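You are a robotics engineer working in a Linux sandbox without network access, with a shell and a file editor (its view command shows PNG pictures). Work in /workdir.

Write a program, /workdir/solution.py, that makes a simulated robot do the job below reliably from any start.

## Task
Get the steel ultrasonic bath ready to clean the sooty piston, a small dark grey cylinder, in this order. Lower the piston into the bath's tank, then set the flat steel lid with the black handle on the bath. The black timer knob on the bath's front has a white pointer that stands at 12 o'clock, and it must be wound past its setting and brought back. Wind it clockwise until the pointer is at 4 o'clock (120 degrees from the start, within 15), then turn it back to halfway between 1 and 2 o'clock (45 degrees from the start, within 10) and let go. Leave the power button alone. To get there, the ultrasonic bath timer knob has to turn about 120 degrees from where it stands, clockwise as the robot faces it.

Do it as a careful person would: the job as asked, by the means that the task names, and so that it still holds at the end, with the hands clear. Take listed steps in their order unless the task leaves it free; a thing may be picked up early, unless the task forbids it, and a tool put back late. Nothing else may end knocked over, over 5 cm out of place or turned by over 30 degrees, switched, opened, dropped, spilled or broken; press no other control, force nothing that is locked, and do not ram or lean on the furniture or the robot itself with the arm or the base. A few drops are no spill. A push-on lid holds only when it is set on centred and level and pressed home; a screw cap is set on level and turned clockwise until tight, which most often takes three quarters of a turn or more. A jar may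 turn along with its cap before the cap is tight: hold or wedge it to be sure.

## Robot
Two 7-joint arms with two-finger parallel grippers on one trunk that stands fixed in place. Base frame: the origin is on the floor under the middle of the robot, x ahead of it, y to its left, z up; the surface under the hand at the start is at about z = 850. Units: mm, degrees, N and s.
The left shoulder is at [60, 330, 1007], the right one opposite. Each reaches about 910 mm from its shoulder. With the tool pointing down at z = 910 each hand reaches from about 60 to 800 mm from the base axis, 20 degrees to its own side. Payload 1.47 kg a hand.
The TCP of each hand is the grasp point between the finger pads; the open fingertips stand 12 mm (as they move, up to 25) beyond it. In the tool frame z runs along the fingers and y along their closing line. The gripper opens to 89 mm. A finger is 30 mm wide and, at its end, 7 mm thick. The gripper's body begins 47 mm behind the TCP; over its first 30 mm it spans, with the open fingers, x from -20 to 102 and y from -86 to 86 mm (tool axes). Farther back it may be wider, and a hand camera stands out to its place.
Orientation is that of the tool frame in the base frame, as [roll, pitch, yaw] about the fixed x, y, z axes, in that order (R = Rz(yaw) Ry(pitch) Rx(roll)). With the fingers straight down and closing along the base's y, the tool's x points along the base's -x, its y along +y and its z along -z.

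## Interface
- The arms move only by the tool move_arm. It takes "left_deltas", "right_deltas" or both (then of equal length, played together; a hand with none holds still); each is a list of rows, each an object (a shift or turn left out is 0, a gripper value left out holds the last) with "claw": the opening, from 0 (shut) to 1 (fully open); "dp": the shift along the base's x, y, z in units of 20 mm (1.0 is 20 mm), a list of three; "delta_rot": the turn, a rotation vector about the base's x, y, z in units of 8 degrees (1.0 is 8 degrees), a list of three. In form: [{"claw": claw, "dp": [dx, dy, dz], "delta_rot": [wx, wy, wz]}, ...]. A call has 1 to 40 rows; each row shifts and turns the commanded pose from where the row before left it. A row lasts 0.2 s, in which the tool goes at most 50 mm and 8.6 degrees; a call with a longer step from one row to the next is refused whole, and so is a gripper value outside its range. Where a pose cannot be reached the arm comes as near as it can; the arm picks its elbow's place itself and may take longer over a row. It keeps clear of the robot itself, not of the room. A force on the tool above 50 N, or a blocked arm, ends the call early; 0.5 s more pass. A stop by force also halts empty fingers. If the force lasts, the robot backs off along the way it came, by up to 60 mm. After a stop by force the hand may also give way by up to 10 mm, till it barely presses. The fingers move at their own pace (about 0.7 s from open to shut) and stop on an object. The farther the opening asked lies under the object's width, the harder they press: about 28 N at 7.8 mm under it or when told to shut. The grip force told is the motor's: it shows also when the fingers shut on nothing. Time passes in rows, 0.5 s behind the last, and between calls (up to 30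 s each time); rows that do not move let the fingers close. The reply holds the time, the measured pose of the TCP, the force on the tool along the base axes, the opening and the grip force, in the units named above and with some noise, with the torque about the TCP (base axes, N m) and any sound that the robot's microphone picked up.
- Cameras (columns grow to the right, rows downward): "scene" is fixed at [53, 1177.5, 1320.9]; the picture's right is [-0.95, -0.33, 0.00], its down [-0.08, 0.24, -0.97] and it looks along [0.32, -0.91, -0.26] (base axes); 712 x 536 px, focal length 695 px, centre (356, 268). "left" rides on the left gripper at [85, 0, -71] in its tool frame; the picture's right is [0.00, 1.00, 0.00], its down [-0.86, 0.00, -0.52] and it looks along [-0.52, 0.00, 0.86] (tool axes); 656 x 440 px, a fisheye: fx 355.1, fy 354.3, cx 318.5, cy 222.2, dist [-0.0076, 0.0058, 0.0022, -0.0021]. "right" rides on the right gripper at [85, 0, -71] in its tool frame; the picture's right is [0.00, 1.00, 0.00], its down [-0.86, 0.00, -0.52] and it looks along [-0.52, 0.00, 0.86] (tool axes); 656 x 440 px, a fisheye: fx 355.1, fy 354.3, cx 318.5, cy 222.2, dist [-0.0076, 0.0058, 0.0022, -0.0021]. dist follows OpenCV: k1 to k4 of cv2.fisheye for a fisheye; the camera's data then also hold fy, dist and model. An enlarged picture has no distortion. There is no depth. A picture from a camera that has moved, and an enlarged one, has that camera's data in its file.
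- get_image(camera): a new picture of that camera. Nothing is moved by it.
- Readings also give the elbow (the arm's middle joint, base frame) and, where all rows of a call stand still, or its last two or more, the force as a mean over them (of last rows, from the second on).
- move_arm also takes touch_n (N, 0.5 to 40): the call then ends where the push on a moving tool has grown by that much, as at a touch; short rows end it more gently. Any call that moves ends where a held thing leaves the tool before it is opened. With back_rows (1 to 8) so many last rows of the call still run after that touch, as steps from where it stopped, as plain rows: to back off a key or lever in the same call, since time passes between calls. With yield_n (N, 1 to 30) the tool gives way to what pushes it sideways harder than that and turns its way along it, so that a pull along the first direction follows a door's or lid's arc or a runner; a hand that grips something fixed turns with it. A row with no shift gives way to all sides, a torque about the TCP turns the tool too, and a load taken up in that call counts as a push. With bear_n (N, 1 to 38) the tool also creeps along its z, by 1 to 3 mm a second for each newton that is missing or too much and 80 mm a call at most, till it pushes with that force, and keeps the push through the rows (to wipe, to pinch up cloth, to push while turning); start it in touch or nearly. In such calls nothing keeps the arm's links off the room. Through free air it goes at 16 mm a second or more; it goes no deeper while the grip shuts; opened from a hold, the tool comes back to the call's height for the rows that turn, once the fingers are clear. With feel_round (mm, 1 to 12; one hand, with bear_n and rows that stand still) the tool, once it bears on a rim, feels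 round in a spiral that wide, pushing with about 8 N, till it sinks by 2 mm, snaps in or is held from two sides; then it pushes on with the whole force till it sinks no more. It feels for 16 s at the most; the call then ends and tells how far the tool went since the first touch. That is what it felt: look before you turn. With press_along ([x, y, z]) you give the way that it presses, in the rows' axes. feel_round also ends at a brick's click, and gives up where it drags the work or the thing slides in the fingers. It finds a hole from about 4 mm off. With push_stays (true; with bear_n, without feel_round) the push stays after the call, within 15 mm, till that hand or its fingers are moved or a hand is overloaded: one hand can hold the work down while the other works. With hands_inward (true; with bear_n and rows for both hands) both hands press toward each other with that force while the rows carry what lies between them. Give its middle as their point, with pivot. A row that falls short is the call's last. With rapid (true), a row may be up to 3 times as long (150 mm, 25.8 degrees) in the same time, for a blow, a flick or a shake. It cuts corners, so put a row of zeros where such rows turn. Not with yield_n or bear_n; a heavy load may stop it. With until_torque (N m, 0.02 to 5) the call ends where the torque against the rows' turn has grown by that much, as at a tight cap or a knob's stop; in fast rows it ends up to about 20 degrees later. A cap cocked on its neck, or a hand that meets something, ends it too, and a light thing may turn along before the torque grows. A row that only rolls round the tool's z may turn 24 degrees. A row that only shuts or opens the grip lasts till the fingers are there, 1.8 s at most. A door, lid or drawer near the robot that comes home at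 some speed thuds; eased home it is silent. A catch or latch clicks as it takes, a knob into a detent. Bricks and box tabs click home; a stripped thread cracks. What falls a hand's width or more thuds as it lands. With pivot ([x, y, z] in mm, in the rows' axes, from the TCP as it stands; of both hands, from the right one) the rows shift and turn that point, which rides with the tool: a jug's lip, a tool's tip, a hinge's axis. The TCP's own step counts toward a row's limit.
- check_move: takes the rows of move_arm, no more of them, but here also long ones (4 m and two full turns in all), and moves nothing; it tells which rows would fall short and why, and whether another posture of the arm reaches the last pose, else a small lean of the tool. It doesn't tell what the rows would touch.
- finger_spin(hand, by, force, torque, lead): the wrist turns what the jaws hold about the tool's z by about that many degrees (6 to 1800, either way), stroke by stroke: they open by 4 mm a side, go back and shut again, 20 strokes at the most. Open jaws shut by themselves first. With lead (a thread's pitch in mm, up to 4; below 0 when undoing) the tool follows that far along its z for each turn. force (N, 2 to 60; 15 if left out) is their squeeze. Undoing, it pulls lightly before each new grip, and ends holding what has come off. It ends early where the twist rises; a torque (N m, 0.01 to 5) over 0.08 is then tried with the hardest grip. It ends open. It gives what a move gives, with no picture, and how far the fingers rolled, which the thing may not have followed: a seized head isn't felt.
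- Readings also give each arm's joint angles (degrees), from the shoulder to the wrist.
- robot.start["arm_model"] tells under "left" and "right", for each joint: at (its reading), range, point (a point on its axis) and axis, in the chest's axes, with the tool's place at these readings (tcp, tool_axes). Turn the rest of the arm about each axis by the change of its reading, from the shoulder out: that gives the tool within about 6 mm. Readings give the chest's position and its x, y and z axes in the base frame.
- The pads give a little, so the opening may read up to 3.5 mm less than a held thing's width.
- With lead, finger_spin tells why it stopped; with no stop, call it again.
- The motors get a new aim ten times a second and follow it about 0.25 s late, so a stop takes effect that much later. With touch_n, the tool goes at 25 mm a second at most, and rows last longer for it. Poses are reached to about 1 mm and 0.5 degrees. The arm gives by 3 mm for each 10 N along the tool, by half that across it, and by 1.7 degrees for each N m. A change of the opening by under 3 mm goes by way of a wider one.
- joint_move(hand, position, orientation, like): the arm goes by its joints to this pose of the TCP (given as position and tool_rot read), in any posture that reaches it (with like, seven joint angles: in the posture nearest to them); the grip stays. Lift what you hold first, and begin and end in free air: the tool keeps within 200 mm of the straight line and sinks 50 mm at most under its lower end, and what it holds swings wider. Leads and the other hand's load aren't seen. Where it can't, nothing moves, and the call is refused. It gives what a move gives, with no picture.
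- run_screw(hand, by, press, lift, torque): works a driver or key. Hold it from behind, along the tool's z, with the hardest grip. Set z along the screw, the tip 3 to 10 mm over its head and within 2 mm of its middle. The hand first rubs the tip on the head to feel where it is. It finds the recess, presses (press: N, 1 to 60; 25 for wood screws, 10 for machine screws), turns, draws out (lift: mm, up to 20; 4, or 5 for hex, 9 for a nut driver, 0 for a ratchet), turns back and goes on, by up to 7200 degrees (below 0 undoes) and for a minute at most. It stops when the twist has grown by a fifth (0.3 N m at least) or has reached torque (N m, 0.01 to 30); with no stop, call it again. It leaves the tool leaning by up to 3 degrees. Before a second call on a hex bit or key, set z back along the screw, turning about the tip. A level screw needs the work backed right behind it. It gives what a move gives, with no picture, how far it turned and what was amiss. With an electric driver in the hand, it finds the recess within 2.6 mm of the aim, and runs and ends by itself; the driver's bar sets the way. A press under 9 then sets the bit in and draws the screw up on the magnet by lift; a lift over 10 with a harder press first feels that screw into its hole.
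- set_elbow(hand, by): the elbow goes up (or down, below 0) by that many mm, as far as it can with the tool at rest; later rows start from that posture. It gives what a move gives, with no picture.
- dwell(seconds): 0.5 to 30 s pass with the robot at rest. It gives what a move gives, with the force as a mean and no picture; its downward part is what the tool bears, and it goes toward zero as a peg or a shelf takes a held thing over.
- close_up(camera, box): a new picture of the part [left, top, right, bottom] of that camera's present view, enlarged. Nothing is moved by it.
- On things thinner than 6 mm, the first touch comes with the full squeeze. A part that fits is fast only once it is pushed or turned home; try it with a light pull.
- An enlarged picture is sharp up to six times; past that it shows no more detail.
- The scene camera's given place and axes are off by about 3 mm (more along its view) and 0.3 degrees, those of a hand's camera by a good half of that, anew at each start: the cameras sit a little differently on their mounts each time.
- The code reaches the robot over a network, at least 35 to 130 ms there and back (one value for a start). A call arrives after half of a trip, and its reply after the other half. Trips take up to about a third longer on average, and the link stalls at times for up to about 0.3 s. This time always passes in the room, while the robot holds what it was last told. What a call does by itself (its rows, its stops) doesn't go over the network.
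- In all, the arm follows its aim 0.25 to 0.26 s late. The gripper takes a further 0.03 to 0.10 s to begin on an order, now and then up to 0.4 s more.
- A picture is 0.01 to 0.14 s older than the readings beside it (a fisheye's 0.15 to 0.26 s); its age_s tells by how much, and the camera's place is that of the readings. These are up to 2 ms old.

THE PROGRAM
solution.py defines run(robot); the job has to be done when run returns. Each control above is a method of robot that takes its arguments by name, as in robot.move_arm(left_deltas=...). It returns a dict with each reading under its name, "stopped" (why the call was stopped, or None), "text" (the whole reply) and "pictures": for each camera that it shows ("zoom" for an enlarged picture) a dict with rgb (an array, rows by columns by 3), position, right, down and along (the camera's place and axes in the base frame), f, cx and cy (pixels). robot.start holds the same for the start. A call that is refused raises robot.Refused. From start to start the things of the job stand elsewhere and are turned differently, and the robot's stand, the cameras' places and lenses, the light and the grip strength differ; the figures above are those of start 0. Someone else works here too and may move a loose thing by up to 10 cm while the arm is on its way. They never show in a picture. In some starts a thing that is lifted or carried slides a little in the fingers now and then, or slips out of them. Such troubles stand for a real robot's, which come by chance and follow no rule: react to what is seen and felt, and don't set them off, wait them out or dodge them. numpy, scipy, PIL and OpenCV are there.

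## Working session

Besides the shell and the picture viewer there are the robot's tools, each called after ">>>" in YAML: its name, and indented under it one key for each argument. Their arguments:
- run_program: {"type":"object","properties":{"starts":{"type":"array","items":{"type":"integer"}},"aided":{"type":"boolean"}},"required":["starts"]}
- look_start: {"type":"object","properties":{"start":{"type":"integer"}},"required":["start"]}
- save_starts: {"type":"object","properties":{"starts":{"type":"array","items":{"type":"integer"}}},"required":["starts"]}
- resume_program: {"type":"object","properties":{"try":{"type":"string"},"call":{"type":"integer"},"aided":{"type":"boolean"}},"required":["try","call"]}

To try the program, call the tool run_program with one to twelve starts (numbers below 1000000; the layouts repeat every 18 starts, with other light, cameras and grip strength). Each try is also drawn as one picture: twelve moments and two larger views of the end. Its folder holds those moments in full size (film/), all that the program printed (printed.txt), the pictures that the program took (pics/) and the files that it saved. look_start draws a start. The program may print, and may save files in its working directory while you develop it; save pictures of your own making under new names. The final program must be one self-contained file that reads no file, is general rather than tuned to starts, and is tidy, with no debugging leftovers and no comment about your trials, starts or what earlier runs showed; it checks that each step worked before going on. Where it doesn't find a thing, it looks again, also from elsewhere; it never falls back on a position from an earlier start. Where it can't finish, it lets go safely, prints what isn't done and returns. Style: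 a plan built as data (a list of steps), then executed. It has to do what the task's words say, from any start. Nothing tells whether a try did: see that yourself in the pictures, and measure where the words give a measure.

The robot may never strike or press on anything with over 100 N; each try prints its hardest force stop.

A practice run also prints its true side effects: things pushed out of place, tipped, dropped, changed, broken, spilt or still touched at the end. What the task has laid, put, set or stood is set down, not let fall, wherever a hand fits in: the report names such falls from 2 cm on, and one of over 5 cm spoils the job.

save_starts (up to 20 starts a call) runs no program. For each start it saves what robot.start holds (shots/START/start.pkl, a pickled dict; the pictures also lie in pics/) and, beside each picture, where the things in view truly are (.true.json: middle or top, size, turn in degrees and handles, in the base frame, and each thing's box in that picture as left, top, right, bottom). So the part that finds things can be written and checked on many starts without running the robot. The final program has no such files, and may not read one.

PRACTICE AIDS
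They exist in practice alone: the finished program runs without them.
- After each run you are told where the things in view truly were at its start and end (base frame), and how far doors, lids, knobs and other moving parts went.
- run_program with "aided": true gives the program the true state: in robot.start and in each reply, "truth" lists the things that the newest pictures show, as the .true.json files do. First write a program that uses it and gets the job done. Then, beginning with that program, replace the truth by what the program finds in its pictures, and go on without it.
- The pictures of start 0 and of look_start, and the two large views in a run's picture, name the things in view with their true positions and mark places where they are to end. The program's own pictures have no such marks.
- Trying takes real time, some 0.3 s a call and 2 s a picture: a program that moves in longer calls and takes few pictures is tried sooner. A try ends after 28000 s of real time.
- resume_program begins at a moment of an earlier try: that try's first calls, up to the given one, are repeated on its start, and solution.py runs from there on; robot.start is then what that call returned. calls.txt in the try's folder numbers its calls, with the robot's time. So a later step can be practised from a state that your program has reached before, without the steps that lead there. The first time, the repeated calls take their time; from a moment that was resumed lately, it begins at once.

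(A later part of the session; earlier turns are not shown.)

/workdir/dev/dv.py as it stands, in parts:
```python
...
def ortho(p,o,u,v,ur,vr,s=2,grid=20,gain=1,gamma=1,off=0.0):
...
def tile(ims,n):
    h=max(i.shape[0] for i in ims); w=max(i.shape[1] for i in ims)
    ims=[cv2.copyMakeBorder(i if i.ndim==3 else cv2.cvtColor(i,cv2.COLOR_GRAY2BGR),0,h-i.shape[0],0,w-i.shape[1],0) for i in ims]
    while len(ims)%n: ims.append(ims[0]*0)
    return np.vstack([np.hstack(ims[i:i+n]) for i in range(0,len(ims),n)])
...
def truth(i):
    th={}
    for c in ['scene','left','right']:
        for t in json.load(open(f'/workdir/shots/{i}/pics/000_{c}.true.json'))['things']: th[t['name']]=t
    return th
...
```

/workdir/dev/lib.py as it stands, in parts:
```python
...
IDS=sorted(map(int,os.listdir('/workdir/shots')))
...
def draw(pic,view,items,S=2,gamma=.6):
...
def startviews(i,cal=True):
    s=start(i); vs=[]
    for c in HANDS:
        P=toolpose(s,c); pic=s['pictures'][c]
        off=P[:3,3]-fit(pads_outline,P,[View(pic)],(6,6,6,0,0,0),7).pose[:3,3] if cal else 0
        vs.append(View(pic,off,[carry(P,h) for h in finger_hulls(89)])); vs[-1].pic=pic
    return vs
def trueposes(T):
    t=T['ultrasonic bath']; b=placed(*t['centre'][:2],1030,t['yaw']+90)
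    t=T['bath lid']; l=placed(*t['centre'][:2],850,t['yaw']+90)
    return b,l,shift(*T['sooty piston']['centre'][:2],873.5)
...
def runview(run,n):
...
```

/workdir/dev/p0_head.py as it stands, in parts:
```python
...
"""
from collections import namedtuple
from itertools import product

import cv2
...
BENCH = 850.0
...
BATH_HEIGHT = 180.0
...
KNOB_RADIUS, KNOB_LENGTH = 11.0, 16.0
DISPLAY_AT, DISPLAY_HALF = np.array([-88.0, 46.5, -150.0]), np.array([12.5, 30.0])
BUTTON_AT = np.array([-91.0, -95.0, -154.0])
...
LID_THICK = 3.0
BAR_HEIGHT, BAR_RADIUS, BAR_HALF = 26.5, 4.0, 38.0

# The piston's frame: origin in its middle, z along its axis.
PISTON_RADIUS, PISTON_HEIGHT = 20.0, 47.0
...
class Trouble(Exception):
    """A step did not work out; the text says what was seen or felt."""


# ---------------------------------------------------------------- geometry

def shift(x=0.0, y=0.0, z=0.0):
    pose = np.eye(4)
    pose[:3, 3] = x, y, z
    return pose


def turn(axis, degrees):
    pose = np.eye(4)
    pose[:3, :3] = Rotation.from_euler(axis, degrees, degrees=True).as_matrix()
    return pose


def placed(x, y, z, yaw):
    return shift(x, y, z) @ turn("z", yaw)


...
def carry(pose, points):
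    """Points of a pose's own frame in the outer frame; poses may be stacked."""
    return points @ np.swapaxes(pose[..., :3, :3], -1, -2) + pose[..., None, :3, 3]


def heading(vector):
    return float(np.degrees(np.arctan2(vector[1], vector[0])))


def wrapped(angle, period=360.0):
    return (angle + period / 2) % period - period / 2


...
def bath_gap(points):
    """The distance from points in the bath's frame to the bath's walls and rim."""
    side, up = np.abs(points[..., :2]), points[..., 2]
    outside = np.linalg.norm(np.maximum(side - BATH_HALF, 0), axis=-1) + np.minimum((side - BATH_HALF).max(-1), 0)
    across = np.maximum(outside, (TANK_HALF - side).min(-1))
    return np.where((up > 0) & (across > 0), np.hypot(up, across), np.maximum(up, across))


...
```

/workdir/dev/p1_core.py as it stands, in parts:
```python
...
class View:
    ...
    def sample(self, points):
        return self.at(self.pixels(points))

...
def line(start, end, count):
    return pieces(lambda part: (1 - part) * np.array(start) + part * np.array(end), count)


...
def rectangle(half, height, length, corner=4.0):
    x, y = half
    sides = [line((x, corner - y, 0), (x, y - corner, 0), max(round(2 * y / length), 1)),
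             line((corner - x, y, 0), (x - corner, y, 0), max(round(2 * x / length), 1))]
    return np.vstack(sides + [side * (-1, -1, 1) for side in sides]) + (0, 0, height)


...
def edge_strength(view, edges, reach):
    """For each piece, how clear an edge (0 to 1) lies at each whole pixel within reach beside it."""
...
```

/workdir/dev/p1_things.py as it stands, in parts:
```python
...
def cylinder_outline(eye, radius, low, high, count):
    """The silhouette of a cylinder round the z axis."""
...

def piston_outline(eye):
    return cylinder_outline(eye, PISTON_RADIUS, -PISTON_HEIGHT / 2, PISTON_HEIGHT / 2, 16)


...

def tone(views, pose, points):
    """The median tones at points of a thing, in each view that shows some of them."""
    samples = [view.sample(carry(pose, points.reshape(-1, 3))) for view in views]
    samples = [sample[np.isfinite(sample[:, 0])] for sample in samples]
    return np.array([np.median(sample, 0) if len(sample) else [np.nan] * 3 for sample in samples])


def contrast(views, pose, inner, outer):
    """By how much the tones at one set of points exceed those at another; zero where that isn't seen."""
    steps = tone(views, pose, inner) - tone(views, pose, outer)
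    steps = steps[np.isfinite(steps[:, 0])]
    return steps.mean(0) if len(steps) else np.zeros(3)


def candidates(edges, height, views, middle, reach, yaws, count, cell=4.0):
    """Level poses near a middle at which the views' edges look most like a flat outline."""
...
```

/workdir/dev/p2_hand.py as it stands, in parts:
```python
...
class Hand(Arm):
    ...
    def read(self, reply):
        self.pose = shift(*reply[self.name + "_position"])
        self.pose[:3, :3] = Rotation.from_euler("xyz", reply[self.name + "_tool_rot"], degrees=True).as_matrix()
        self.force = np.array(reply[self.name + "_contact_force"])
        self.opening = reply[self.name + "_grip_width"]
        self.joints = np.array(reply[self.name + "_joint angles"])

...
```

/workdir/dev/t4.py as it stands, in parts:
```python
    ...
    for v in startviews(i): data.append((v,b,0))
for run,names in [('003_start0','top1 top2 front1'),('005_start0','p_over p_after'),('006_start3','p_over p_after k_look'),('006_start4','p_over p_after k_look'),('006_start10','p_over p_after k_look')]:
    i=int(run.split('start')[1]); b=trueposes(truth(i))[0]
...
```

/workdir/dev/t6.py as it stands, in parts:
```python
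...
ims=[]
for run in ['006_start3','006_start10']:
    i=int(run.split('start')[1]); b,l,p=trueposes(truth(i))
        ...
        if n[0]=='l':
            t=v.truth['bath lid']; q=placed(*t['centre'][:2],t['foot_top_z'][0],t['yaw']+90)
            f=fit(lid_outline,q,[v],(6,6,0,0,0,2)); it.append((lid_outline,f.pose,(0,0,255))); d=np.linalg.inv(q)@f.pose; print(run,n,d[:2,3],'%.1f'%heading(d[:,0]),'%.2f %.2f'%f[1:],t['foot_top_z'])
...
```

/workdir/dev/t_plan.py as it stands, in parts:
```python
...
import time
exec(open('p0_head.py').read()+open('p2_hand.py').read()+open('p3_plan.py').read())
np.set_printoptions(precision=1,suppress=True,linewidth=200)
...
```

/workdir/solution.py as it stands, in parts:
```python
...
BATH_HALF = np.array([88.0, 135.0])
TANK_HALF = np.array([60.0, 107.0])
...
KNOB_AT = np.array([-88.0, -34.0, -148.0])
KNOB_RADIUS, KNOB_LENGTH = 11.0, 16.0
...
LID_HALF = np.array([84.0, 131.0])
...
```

View /workdir/pics/m2.png

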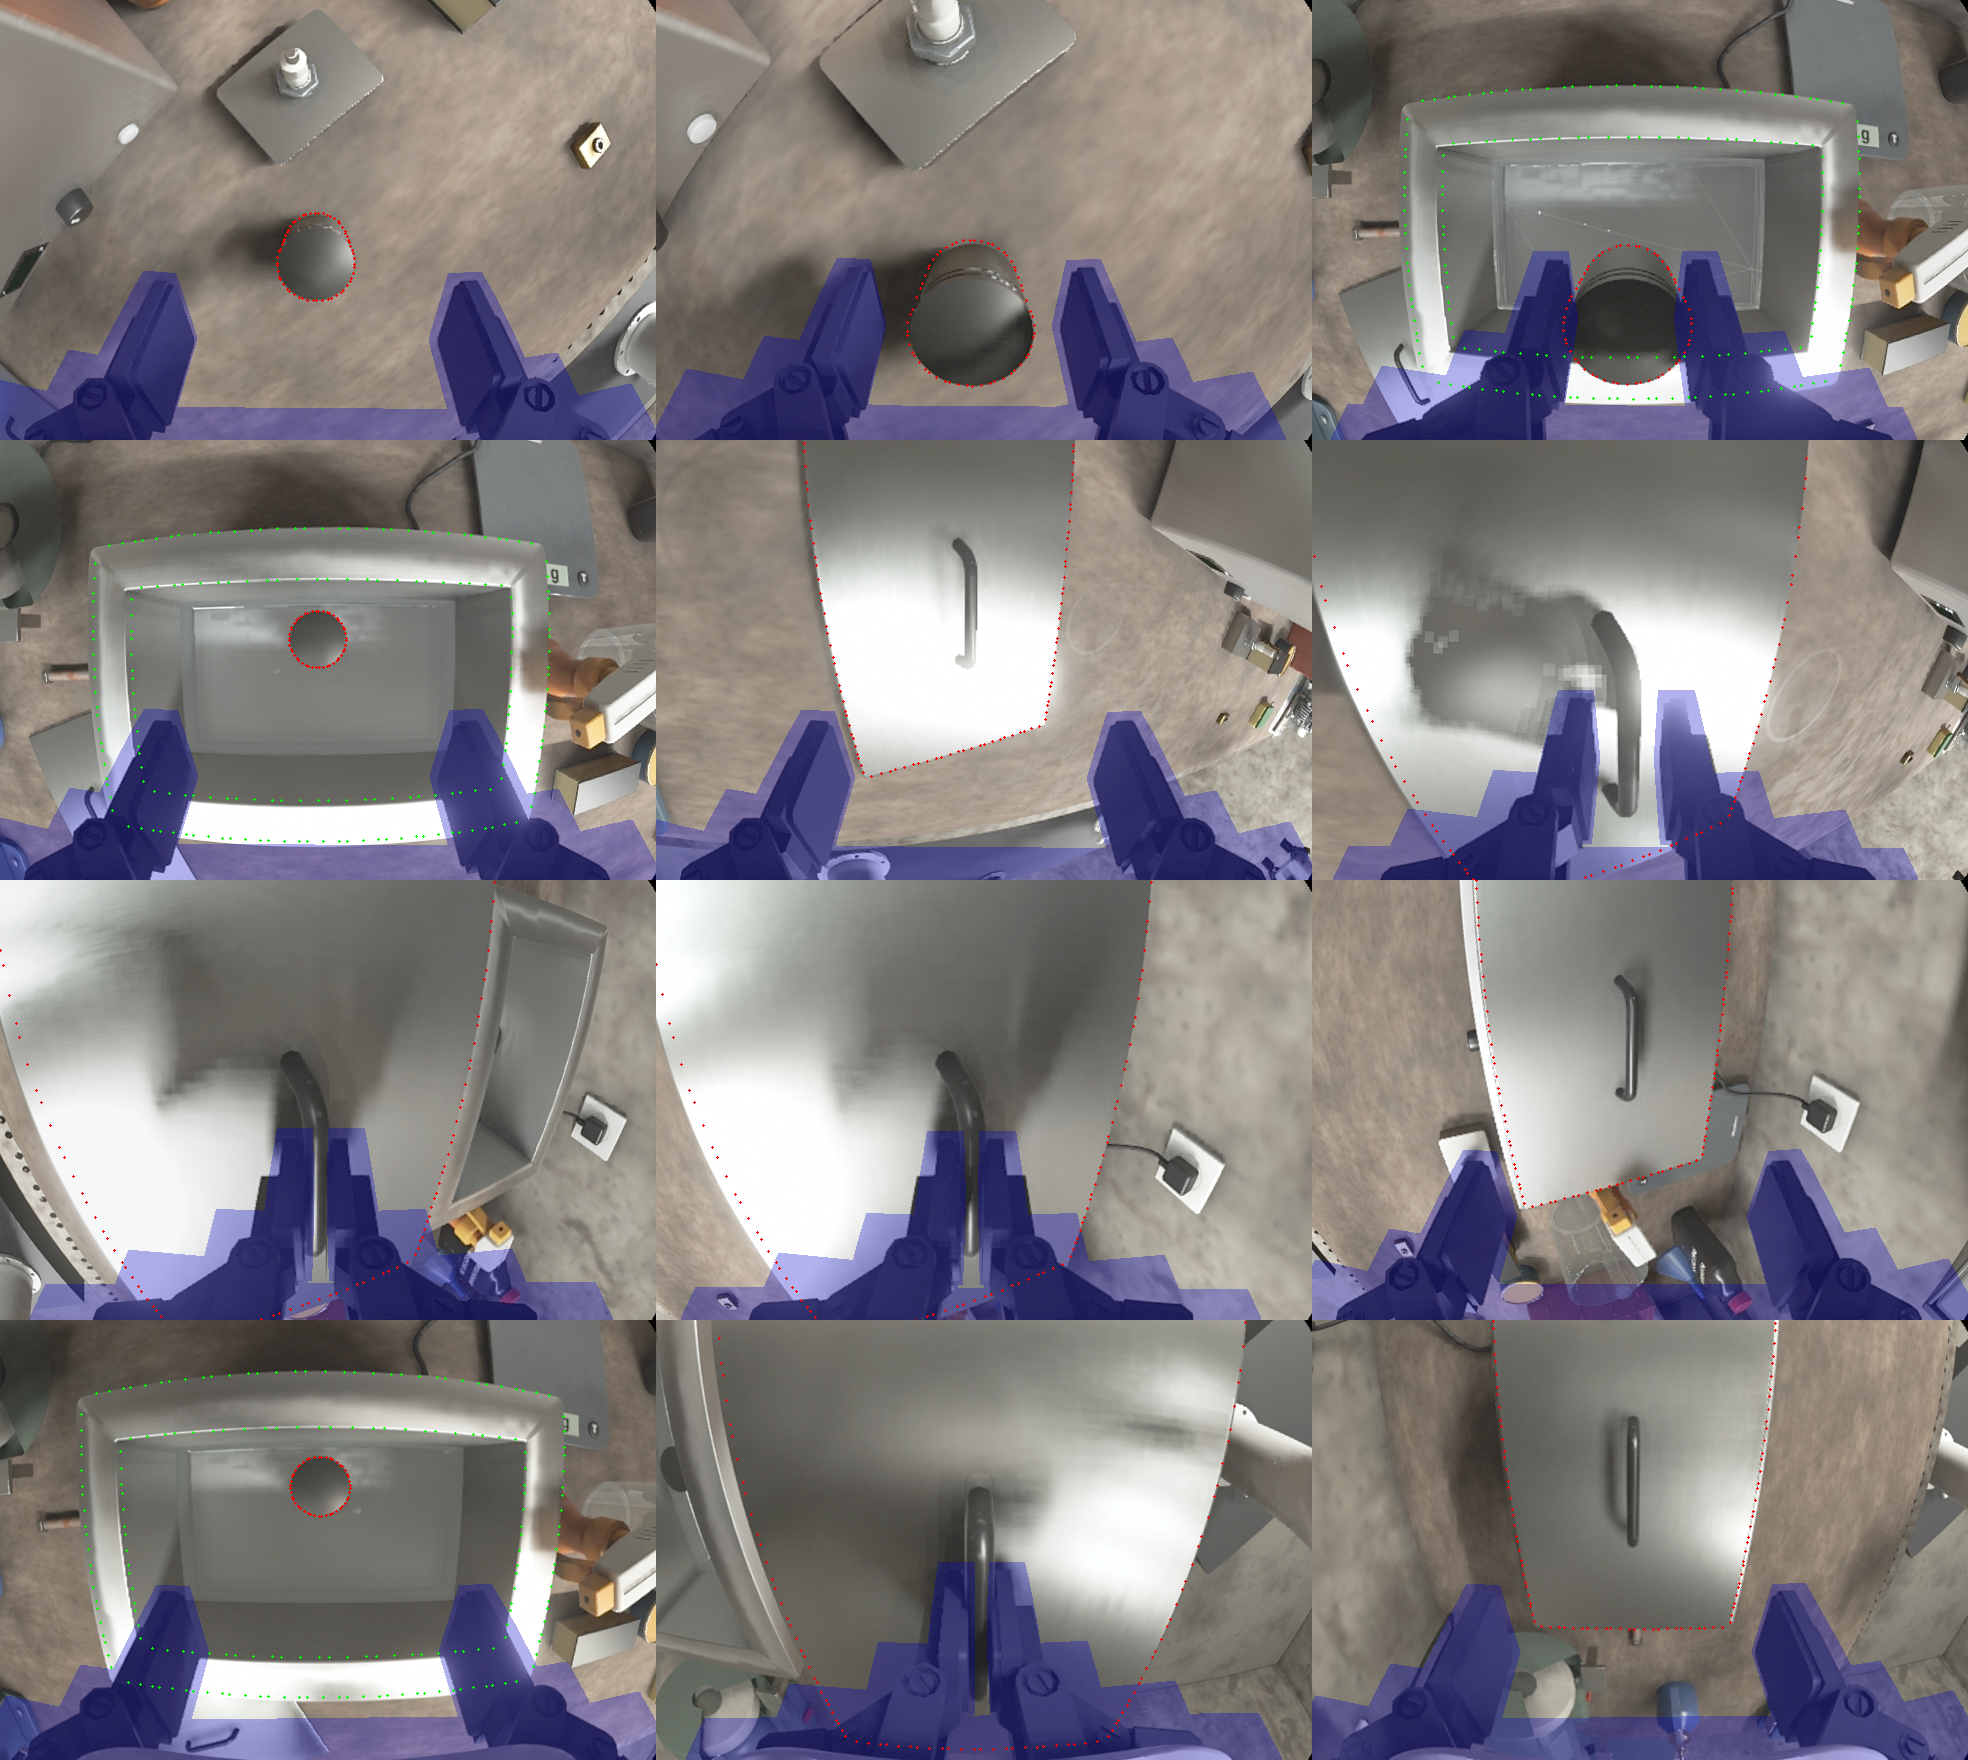

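```bash
cd /workdir/dev; cat > t7.py <<'E'
from lib import *
import warnings; warnings.simplefilter('ignore')
ds=np.arange(-8,8.1,.25)
def off(v,pose,e,u):
    M=np.array([np.nanmean(edge_strength(v,carry(pose,e+d*np.array(u)),0)) for d in ds])
    return ds[np.nanargmax(M)] if np.isfinite(M).all() else np.nan
def sides(v,pose,h,z):
    x,y=h
    r=[off(v,pose,line((s*x,-y+10,z),(s*x,y-10,z),10),(s,0,0)) for s in(-1,1)]+[off(v,pose,line((-x+10,s*y,z),(x-10,s*y,z),6),(0,s,0)) for s in(-1,1)]
    return np.array(r)
for run in ['005_start0','006_start3','006_start4','006_start10']:
    i=int(run.split('start')[1]); b,l,p=trueposes(truth(i))
    for n in 'p_after l_hover l_take l_after'.split():
        v=runview(run,n)
        if n[0]=='p': print(run,n,v.eye(b).round(),sides(v,b,BATH_HALF,0),sides(v,b,TANK_HALF,0))
        elif 'bath lid' in v.truth:
            t=v.truth['bath lid']; q=placed(*t['centre'][:2],t['foot_top_z'][0],t['yaw']+90); print(run,n,v.eye(q).round(),sides(v,q,LID_HALF,3))
R=[]
for i in IDS:
    b,l,p=trueposes(truth(i))
    for v in startviews(i):
        s=sides(v,l,LID_HALF,3); R.append([s[:2].mean(),s[2:].mean()])
print(np.nanmedian(R,0))
E
python t7.py
```

```text
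005_start0 p_after [ 44.  -1. 169.] [-1.75  0.   -0.75 -1.25] [-1.25  0.   -0.75 -1.75]
005_start0 l_hover [  1. -87. 215.] [-1.25  1.     nan  1.5 ]
005_start0 l_take [  1. -87. 104.] [-0.25  1.     nan   nan]Traceback (most recent call last):
  File "/workdir/dev/t7.py", line 14, in <module>
    v=runview(run,n)
  File "/workdir/dev/lib.py", line 31, in runview
    d=L(run,n); i=int(run.split('start')[1]); s=start(i); P=d['pose']; pic=d['pic']
  File "/workdir/dev/dv.py", line 27, in L
    def L(run,n): return pickle.load(open(f'/workdir/runs/{run}/{n}.pkl','rb'))
                                     ~~~~^^^^^^^^^^^^^^^^^^^^^^^^^^^^^^^^^^^^^
FileNotFoundError: [Errno 2] No such file or directory: '/workdir/runs/005_start0/l_after.pkl'
```

```bash
cd /workdir/dev; cat > t8.py <<'E'
from lib import *
import glob
ims=[]
for run in ['006_start3','006_start10']:
    names=sorted(os.path.basename(f)[:-4] for f in glob.glob(f'/workdir/runs/{run}/k_*.pkl'))
    print(names)
    i=int(run.split('start')[1]); b,l,p=trueposes(truth(i)); knob=b@shift(*KNOB_AT)
    def ko(eye): return carry(turn('y',-90),cylinder_outline(eye@turn('y',-90)[:3,:3],KNOB_RADIUS,0,KNOB_LENGTH,16))
    for n in ['k_look','k_take',names[-5] ,names[0]]:
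        v=runview(run,n); im=draw(v.pic,v,[(ko,knob,(0,0,255)),(bath_outline,b,(0,255,0))],2 if n=='k_look' else 3); print(n,v.eye(knob))
        ims.append(im[200:720,250:950] if n=='k_look' else im[620:1140,730:1180])
cv2.imwrite('/workdir/pics/m2.png',np.vstack([np.hstack(ims[:4]),np.hstack(ims[4:])]))
E
python t8.py
```

```text
['k_109', 'k_119', 'k_130', 'k_138', 'k_149', 'k_endz', 'k_look', 'k_lookz', 'k_take']
k_look [-186.97   -0.52    0.77]
k_take [-141.57   -1.02    0.37]
k_149 [-141.97   -1.19    0.52]
k_109 [-142.47   -1.94    0.57]
['k_104', 'k_115', 'k_126', 'k_135', 'k_146', 'k_endz', 'k_look', 'k_lookz', 'k_take']
k_look [-185.82   -2.12   16.28]
k_take [-139.79   -1.2    15.98]
k_146 [-140.43    3.77   15.68]
k_104 [-139.78   -7.32   14.67]
```

View /workdir/pics/m2.png

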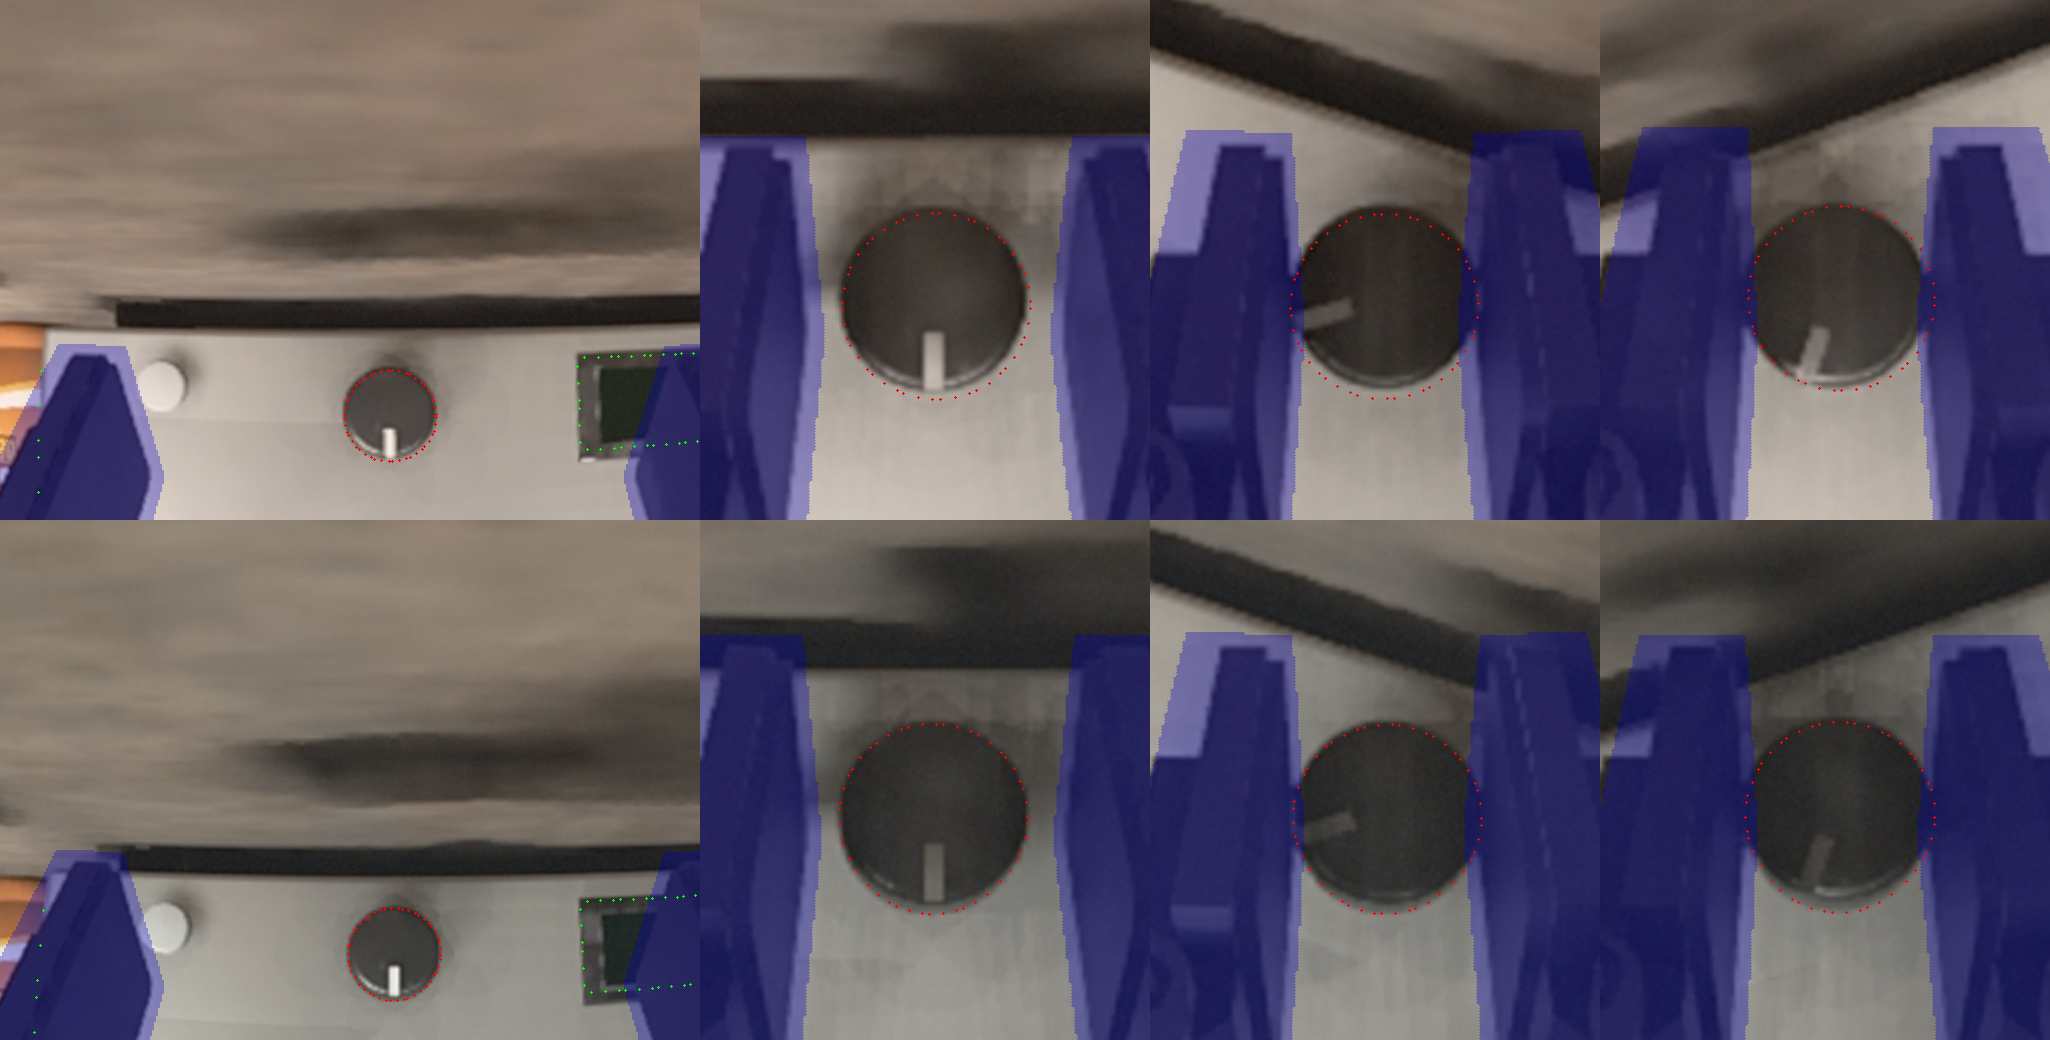

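```bash
cd /workdir/dev; sed -i "s/        v=runview(run,n)/        if not os.path.exists(f'\/workdir\/runs\/{run}\/{n}.pkl'): continue\n        v=runview(run,n)/" t7.py; python t7.py; cat > t8.py <<'E'
from lib import *
ims=[]
for run in ['006_start3','006_start4']:
    v=runview(run,'l_hover'); t=v.truth['bath lid']; q=placed(*t['centre'][:2],t['foot_top_z'][0],t['yaw']+90)
    q=fit(lid_outline,q,[v],(6,6,0,0,0,2)).pose
    for n in ['l_hover','l_take']:
        v=runview(run,n); print(v.eye(q))
        ims.append(ortho({**v.pic,'position':v.position},q[:3,3],q[:3,1],-q[:3,2],(-60,60),(-45,15),s=7,grid=10,gamma=.6,off=-.5))
cv2.imwrite('/workdir/pics/m2.png',tile(ims,2))
E
python t8.py
```

```text
005_start0 p_after [ 44.  -1. 169.] [-1.75  0.   -0.75 -1.25] [-1.25  0.   -0.75 -1.75]
005_start0 l_hover [  1. -87. 215.] [-1.25  1.     nan  1.5 ]
005_start0 l_take [  1. -87. 104.] [-0.25  1.     nan   nan]
006_start3 p_after [ 30.  -1. 176.] [  nan -1.75 -0.25 -2.  ] [ 1.   -2.    0.5  -2.25]
006_start3 l_hover [ 76. -84. 201.] [ 1.  -1.   nan  1.5]
006_start3 l_take [ 32. -85. 100.] [ 2.25 -0.75   nan   nan]
006_start3 l_after [ 86. -82. 209.] [-1.25  7.75   nan  1.5 ]
006_start4 p_after [ 24.  -1. 185.] [  nan  2.    1.75 -4.25] [-3.    1.5   2.   -4.25]
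006_start4 l_hover [-105.  -90.  191.] [ 1.25 -2.5    nan -3.75]
006_start4 l_take [-46. -90.  97.] [ 0.75 -1.5    nan   nan]
006_start4 l_after [-111.  -85.  199.] [-2.25 -0.75   nan -1.25]
006_start10 p_after [ 41.   2. 164.] [-2.25 -0.5  -2.25 -0.75] [-0.75 -0.25 -1.75 -1.  ]
006_start10 l_hover [  2. -83. 212.] [-2.5   1.5    nan  1.25]
006_start10 l_take [  2. -83. 102.] [-1.75  2.     nan   nan]
006_start10 l_after [  2. -83. 216.] [1.75 0.    nan 0.5 ]
[ 0.12 -0.75]
[ 77.41 -86.23 201.05]
[ 33.61 -87.24  99.55]
[-103.46  -86.62  191.42]
[-45.11 -86.69  96.9 ]
```

View /workdir/pics/m2.png

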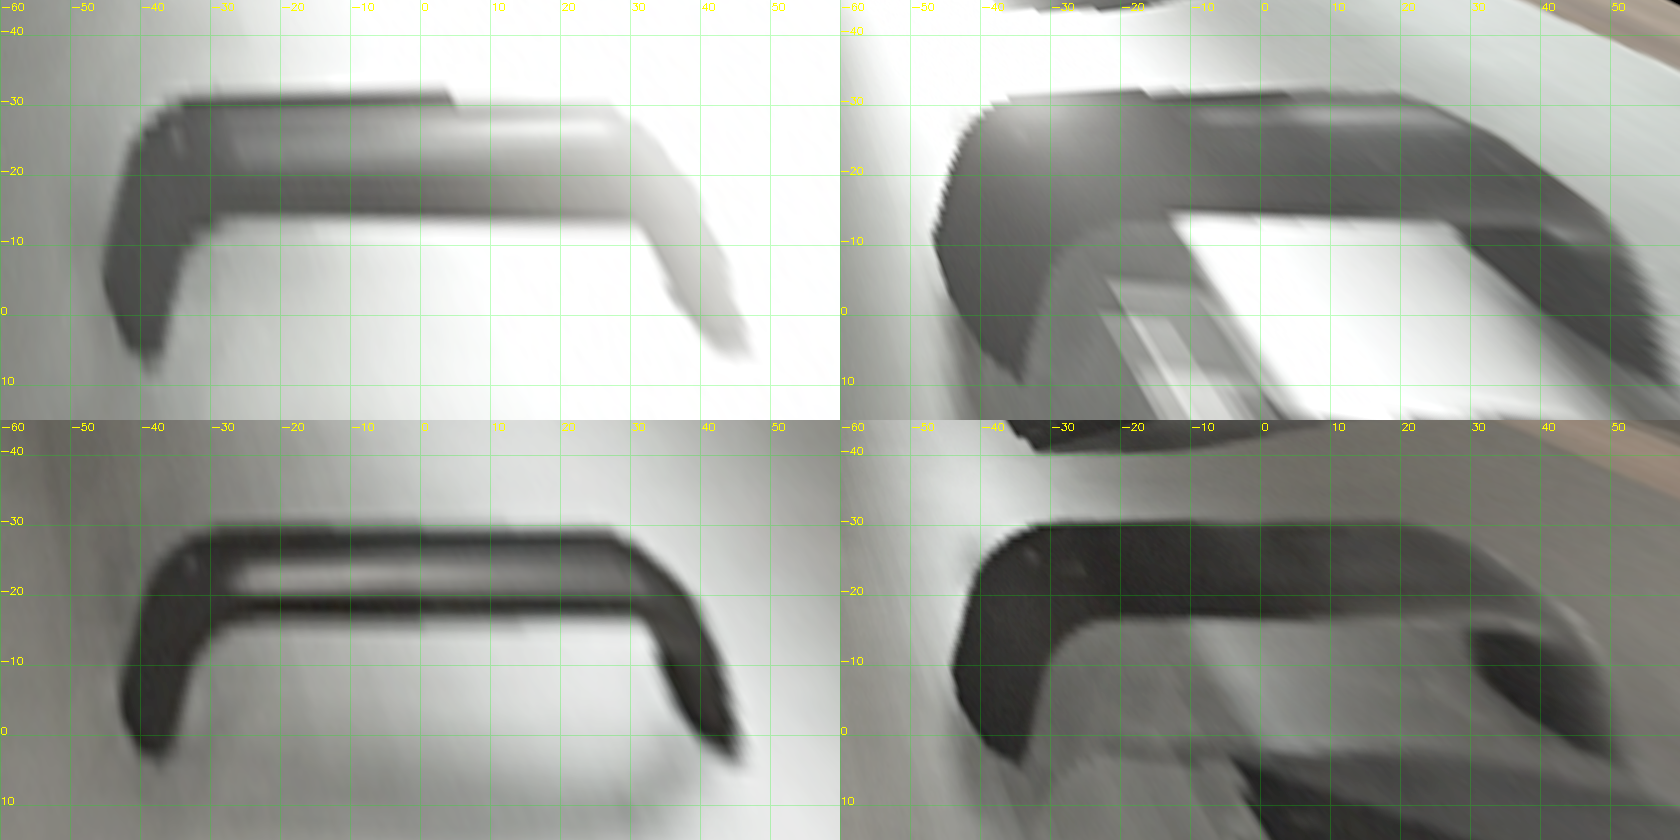

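```bash
cd /workdir/dev; python - <<'E'
s=open('p0_head.py').read()
s=s.replace('''from collections import namedtuple
from itertools import product
''','''from collections import Counter, namedtuple
from functools import partial
from itertools import product
''')
s=s.replace("np.array([-88.0, 46.5, -150.0]), np.array([12.5, 30.0])","np.array([-89.0, 47.0, -148.5]), np.array([14.0, 30.0])")
s=s.replace("BAR_HEIGHT, BAR_RADIUS, BAR_HALF = 26.5, 4.0, 38.0\n","BAR_HEIGHT, BAR_WIDTH = 25.0, 8.0\n")
s=s.replace("# The piston's frame: origin in its middle, z along its axis.","# The piston's frame: origin in its middle, z up; when it lies on its side, y is along its axis.")
s=s.replace('''    """A step did not work out; the text says what was seen or felt."""
''','''    """A step did not work out; the text says what was seen or felt."""


class Blocked(Trouble):
    """The hand met something on its way, or could not get there."""
''')
open('p0_head.py','w').write(s)

s=open('p1_things.py').read()
a=s.index('def piston_outline'); b=s.index('def tone(')
s=s[:a]+'''def standing_outline(eye):
    return cylinder_outline(eye, PISTON_RADIUS, -PISTON_HEIGHT / 2, PISTON_HEIGHT / 2, 16)


def lying_outline(eye):
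    tipped = turn("x", 90)
    return carry(tipped, standing_outline(eye @ tipped[:3, :3]))


def lid_outline(eye):
    return rectangle(LID_HALF, LID_THICK, 22)


def rim_outline(eye):
    return np.vstack([rectangle(BATH_HALF - 0.5, -1.5, 25, 8), rectangle(TANK_HALF, -1.5, 25)])


def on_front(middle, half):
    """A rectangle, high by wide, on the bath's front."""
    return carry(shift(*middle) @ turn("y", 90), rectangle(half, 0, 10, 1))


def bath_outline(eye):
    if eye[0] > -BATH_HALF[0] - 60:
        return rim_outline(eye)
    corners = [line((-BATH_HALF[0], y, -10), (-BATH_HALF[0], y, -160), 6) for y in (-BATH_HALF[1], BATH_HALF[1])]
    front = np.vstack([on_front(DISPLAY_AT, DISPLAY_HALF), *corners])
    return np.vstack([front, rim_outline(eye)]) if eye[2] > 30 else front


def knob_outline(eye):
    """The knob's silhouette. Its frame: origin where it meets the bath, x into the bath, z along the pointer."""
    tipped = turn("y", -90)
    return carry(tipped, cylinder_outline(eye @ tipped[:3, :3], KNOB_RADIUS, 0, KNOB_LENGTH, 14))


def pointer_outline(eye):
    sides = [line((-KNOB_LENGTH - 1, y, 4), (-KNOB_LENGTH - 1, y, 10), 3) for y in (-1.15, 1.15)]
    return np.vstack([knob_outline(eye), *sides])


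Stance = namedtuple("Stance", "outline height plan_view yaws")
STANDING = Stance(standing_outline, PISTON_HEIGHT, arc(PISTON_RADIUS, PISTON_HEIGHT / 2, 12), [0])
LYING = Stance(lying_outline, 2 * PISTON_RADIUS, rectangle((PISTON_RADIUS, PISTON_HEIGHT / 2), 4, 10, 0),
               range(-90, 90, 10))


# ---------------------------------------------------------------- finding the things

WORKSPACE = (475, 0), (525, 1000)


'''+s[b:]
s+='''

def best_of(fits):
    return max((found for found in fits if found), key=lambda found: found.match, default=None)


def seek_bath(views):
    """The bath: a double rim, and under it a front with a dark display and a white button."""
    fits = []
    for pose in candidates(rim_outline(None), BENCH + BATH_HEIGHT, views, *WORKSPACE, range(-90, 90, 3), 8):
        facing = pose @ turn("z", 180 * (pose[:2, 0] @ pose[:2, 3] < 0))
        found = fit(bath_outline, facing, views, (10, 10, 0, 0, 0, 3))
        display, button = (contrast(views, found.pose, on_front(at, half), on_front(at + (0, 0, 35), (7, 14)))[LIGHT]
                           for at, half in ((DISPLAY_AT, (7, 24)), (BUTTON_AT, (2, 2))))
        if found.match > 0.6 and found.seen > 0.35 and display < -0.5 and button > 0.15:
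            fits.append(found)
    return best_of(fits)


def piston_near(views, pose, stance, spread, least=0.7):
    """The piston, if it is near this pose: its outline, and dark grey within it."""
    found = fit(stance.outline, pose, views, (spread, spread, 0, 0, 0, 2 * spread * (stance is LYING)))
    body = contrast(views, found.pose, arc(10, 12, 6), arc(50, -stance.height / 2, 8))
    in_tank = pose[2, 3] > BENCH + PISTON_HEIGHT
    if found.match > least and found.seen > 0.6 and body[LIGHT] < -0.1 and (in_tank or body[WARMTH] < -0.15):
        return found
    return None


def seek_piston(views, floor, area, allowed):
    """The piston and its stance, on a floor and where a test of its place allows it."""
    sightings = []
    for stance in (STANDING, LYING):
        poses = candidates(stance.plan_view, floor + stance.height / 2, views, *area, stance.yaws, 30, 3.0)
        found = best_of(piston_near(views, pose, stance, 8) for pose in poses if allowed(pose[:3, 3]))
        if found:
            sightings.append((found.match + 0.05 * (stance is STANDING), found.pose, stance))
    return max(sightings, key=lambda sighting: sighting[0])[1:] if sightings else None


def lid_near(views, pose, spread):
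    """The lid, if it is near this pose: level as it was, or propped up on something."""
    found = fit(lid_outline, pose, views, (spread, spread, 0, 0, 0, 3))
    if found.match < 0.9:
        propped = found
        for _ in range(3):
            propped = fit(lid_outline, propped.pose, views, (8, 8, 12, 5, 5, 2), 7)
        if propped.match > found.match + 0.1 and propped.pose[2, 3] > BENCH:
            found = propped
    handle = contrast(views, found.pose, line((0, -28, BAR_HEIGHT - 1), (0, 28, BAR_HEIGHT - 1), 3),
                      rectangle((30, 55), LID_THICK, 20))
    return found if found.match > 0.75 and found.seen > 0.55 and handle[LIGHT] < -0.08 else None


def seek_lid(views, bath):
    """The lid, on the bench or on the bath."""
    poses = candidates(lid_outline(None), BENCH, views, *WORKSPACE, range(-90, 90, 3), 4)
    poses += candidates(lid_outline(None), bath[2, 3], views, bath[:2, 3], (90, 90), range(-90, 90, 3), 2)
    return best_of(lid_near(views, pose, 8) for pose in poses)


def knob_near(view, knob, spread):
    found = fit(knob_outline, knob, [view], (0, spread, spread, 0, 0, 0))
    if found.match < 0.6 or found.seen < 0.4:
        raise Trouble("the timer knob is not where it was expected")
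    return found.pose


def pointer_angle(view, knob):
    """Degrees from 12 o'clock, clockwise as the robot faces the knob."""
    knob = knob_near(view, knob, 3)
    angles = np.arange(-60, 300, 3)
    dials = np.array([knob @ turn("x", angle) for angle in angles])
    stripes = np.array([[(-KNOB_LENGTH - 1, y, z) for z in np.linspace(4.5, 8.5, 5)] for y in (-2.6, 0, 2.6)])
    light = np.nan_to_num(view.sample(carry(dials, stripes.reshape(-1, 3)))[..., LIGHT]).reshape(-1, 3, 5)
    ridge = np.median(light[:, 1] - np.maximum(light[:, 0], light[:, 2]), axis=1)
    if ridge.max() < 0.1:
        raise Trouble("the knob's pointer cannot be made out")
    dial = fit(pointer_outline, dials[ridge.argmax()], [view], (0, 0.5, 0.5, 8, 0, 0)).pose
    twist = Rotation.from_matrix(knob[:3, :3].T @ dial[:3, :3]).as_rotvec(degrees=True)[0]
    return float(wrapped(twist - 120) + 120)
'''
open('p1_things.py','w').write(s)
E
cat > t8.py <<'E'
from lib import *
import glob,time
for run in ['006_start3','006_start4','006_start10']:
    names=sorted(os.path.basename(f)[:-4] for f in glob.glob(f'/workdir/runs/{run}/k_*.pkl'))
    i=int(run.split('start')[1]); b,l,p=trueposes(truth(i)); knob=b@shift(*KNOB_AT); o=[]
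    for n in names:
        v=runview(run,n); t=v.truth.get('ultrasonic bath timer knob',{}).get('now')
        try: o.append('%s %.1f/%s'%(n,pointer_angle(v,knob),t))
        except Trouble as e: o.append(n+' '+str(e)[:12])
    print(o); v=runview(run,'k_look'); f=fit(bath_outline,b,[v],(5,5,0,0,0,0)); print((np.linalg.inv(b)@f.pose)[:3,3],f[1:],(np.linalg.inv(knob)@knob_near(v,knob,5))[:3,3])
E=[]
for i in IDS:
    b,l,p=trueposes(truth(i)); vs=startviews(i); t=time.time()
    fb=seek_bath(vs); t1=time.time(); fl=seek_lid(vs,b); t2=time.time(); fp=seek_piston(vs,BENCH,WORKSPACE,lambda x:bath_gap(carry(np.linalg.inv(b),x[None]))[0]>15); t3=time.time()
    if not(fb and fl and fp) or fp[1] is LYING: print(i,bool(fb),bool(fl),fp and fp[1] is LYING); continue
    d=np.linalg.inv(b)@fb.pose; E.append([*d[:2,3],heading(d[:,0]),*(fl.pose-l)[:3,3],*(fp[0]-p)[:2,3],t1-t,t2-t1,t3-t2])
E=np.array(E); print(E.mean(0),E.std(0),np.abs(E).max(0),sep='\n')
E
python t8.py
```

```text
Still running in the background as job /tmp/bash_jobs.1000/ee3e4f7e57c6 (pid 2086).
```

```bash
cat /tmp/bash_jobs.1000/ee3e4f7e57c6/std*; top -bn1 | head -12
```

```text
top - 17:23:32 up  1:04,  0 users,  load average: 1.52, 1.28, 0.85
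Tasks: 76 total, 2 running, 74 sleep, 0 d-sleep, 0 stopped, 0 zombie
%Cpu(s): 41.9 us,  4.7 sy,  0.0 ni, 44.2 id,  0.0 wa,  0.0 hi,  0.0 si,  9.3 st 
MiB Mem :   3987.3 total,   3363.8 free,    459.0 used,    383.2 buff/cache     
MiB Swap:      0.0 total,      0.0 free,      0.0 used.   3528.2 avail Mem 

  PID USER      PR  NI    VIRT    RES    SHR S  %CPU  %MEM     TIME+ COMMAND
 2090 agent     20   0  610096 154236  50424 R  81.8   3.8   9:48.26 python3.13
 1155 root      20   0       0      0      0 I   4.8   0.0   0:11.06 kdamond.0
    1 root      10 -10   67580  12992   9772 S   0.0   0.3   0:15.50 process_a+
    2 root      20   0       0      0      0 S   0.0   0.0   0:00.00 kthreadd
    3 root      20   0       0      0      0 S   0.0   0.0   0:00.00 pool_work+
```

```bash
cat /tmp/bash_jobs.1000/ee3e4f7e57c6/std*
```

```text
['k_109 39.9/40.0', 'k_119 80.3/79.9', 'k_130 121.0/120.0', 'k_138 83.9/83.1', 'k_149 54.4/53.9', "k_endz the knob's p", 'k_look -0.2/0.0', "k_lookz the knob's p", 'k_take -0.0/0.0']
[-1.18 -1.28  0.  ] (np.float64(0.884022978219119), np.float64(0.36666666666666664)) [ 0.   -0.2  -1.03]
['k_104 40.7/39.6', 'k_114 80.0/79.4', 'k_125 120.8/119.6', 'k_133 83.9/82.5', 'k_143 54.6/53.5', "k_endz the knob's p", 'k_look 0.0/0.0', "k_lookz the knob's p", 'k_take -0.0/0.0']
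[ 1.33 -0.86  0.  ] (np.float64(0.7587344143297766), np.float64(0.36666666666666664)) [ 0.   -0.12 -1.43]
['k_104 40.6/39.7', 'k_115 81.5/79.4', 'k_126 123.5/119.4', 'k_135 84.6/82.1', 'k_146 53.6/53.1', 'k_endz the timer kn', 'k_look -0.5/0.0', 'k_lookz the timer kn', 'k_take -0.2/0.0']
[ 1.14 -0.87  0.  ] (np.float64(0.9448877338852201), np.float64(0.26666666666666666)) [-0.   -0.11 -0.3 ]
10 True False False
[-0.46 -1.56 -0.43 -0.1  -0.4   0.   -0.92  0.53  4.52  5.33  5.49]
[1.23 1.51 0.69 1.34 1.27 0.   1.02 1.1  1.04 1.22 1.44]
[4.73 5.35 2.24 3.04 3.9  0.   2.87 2.98 6.87 8.33 9.78]
```

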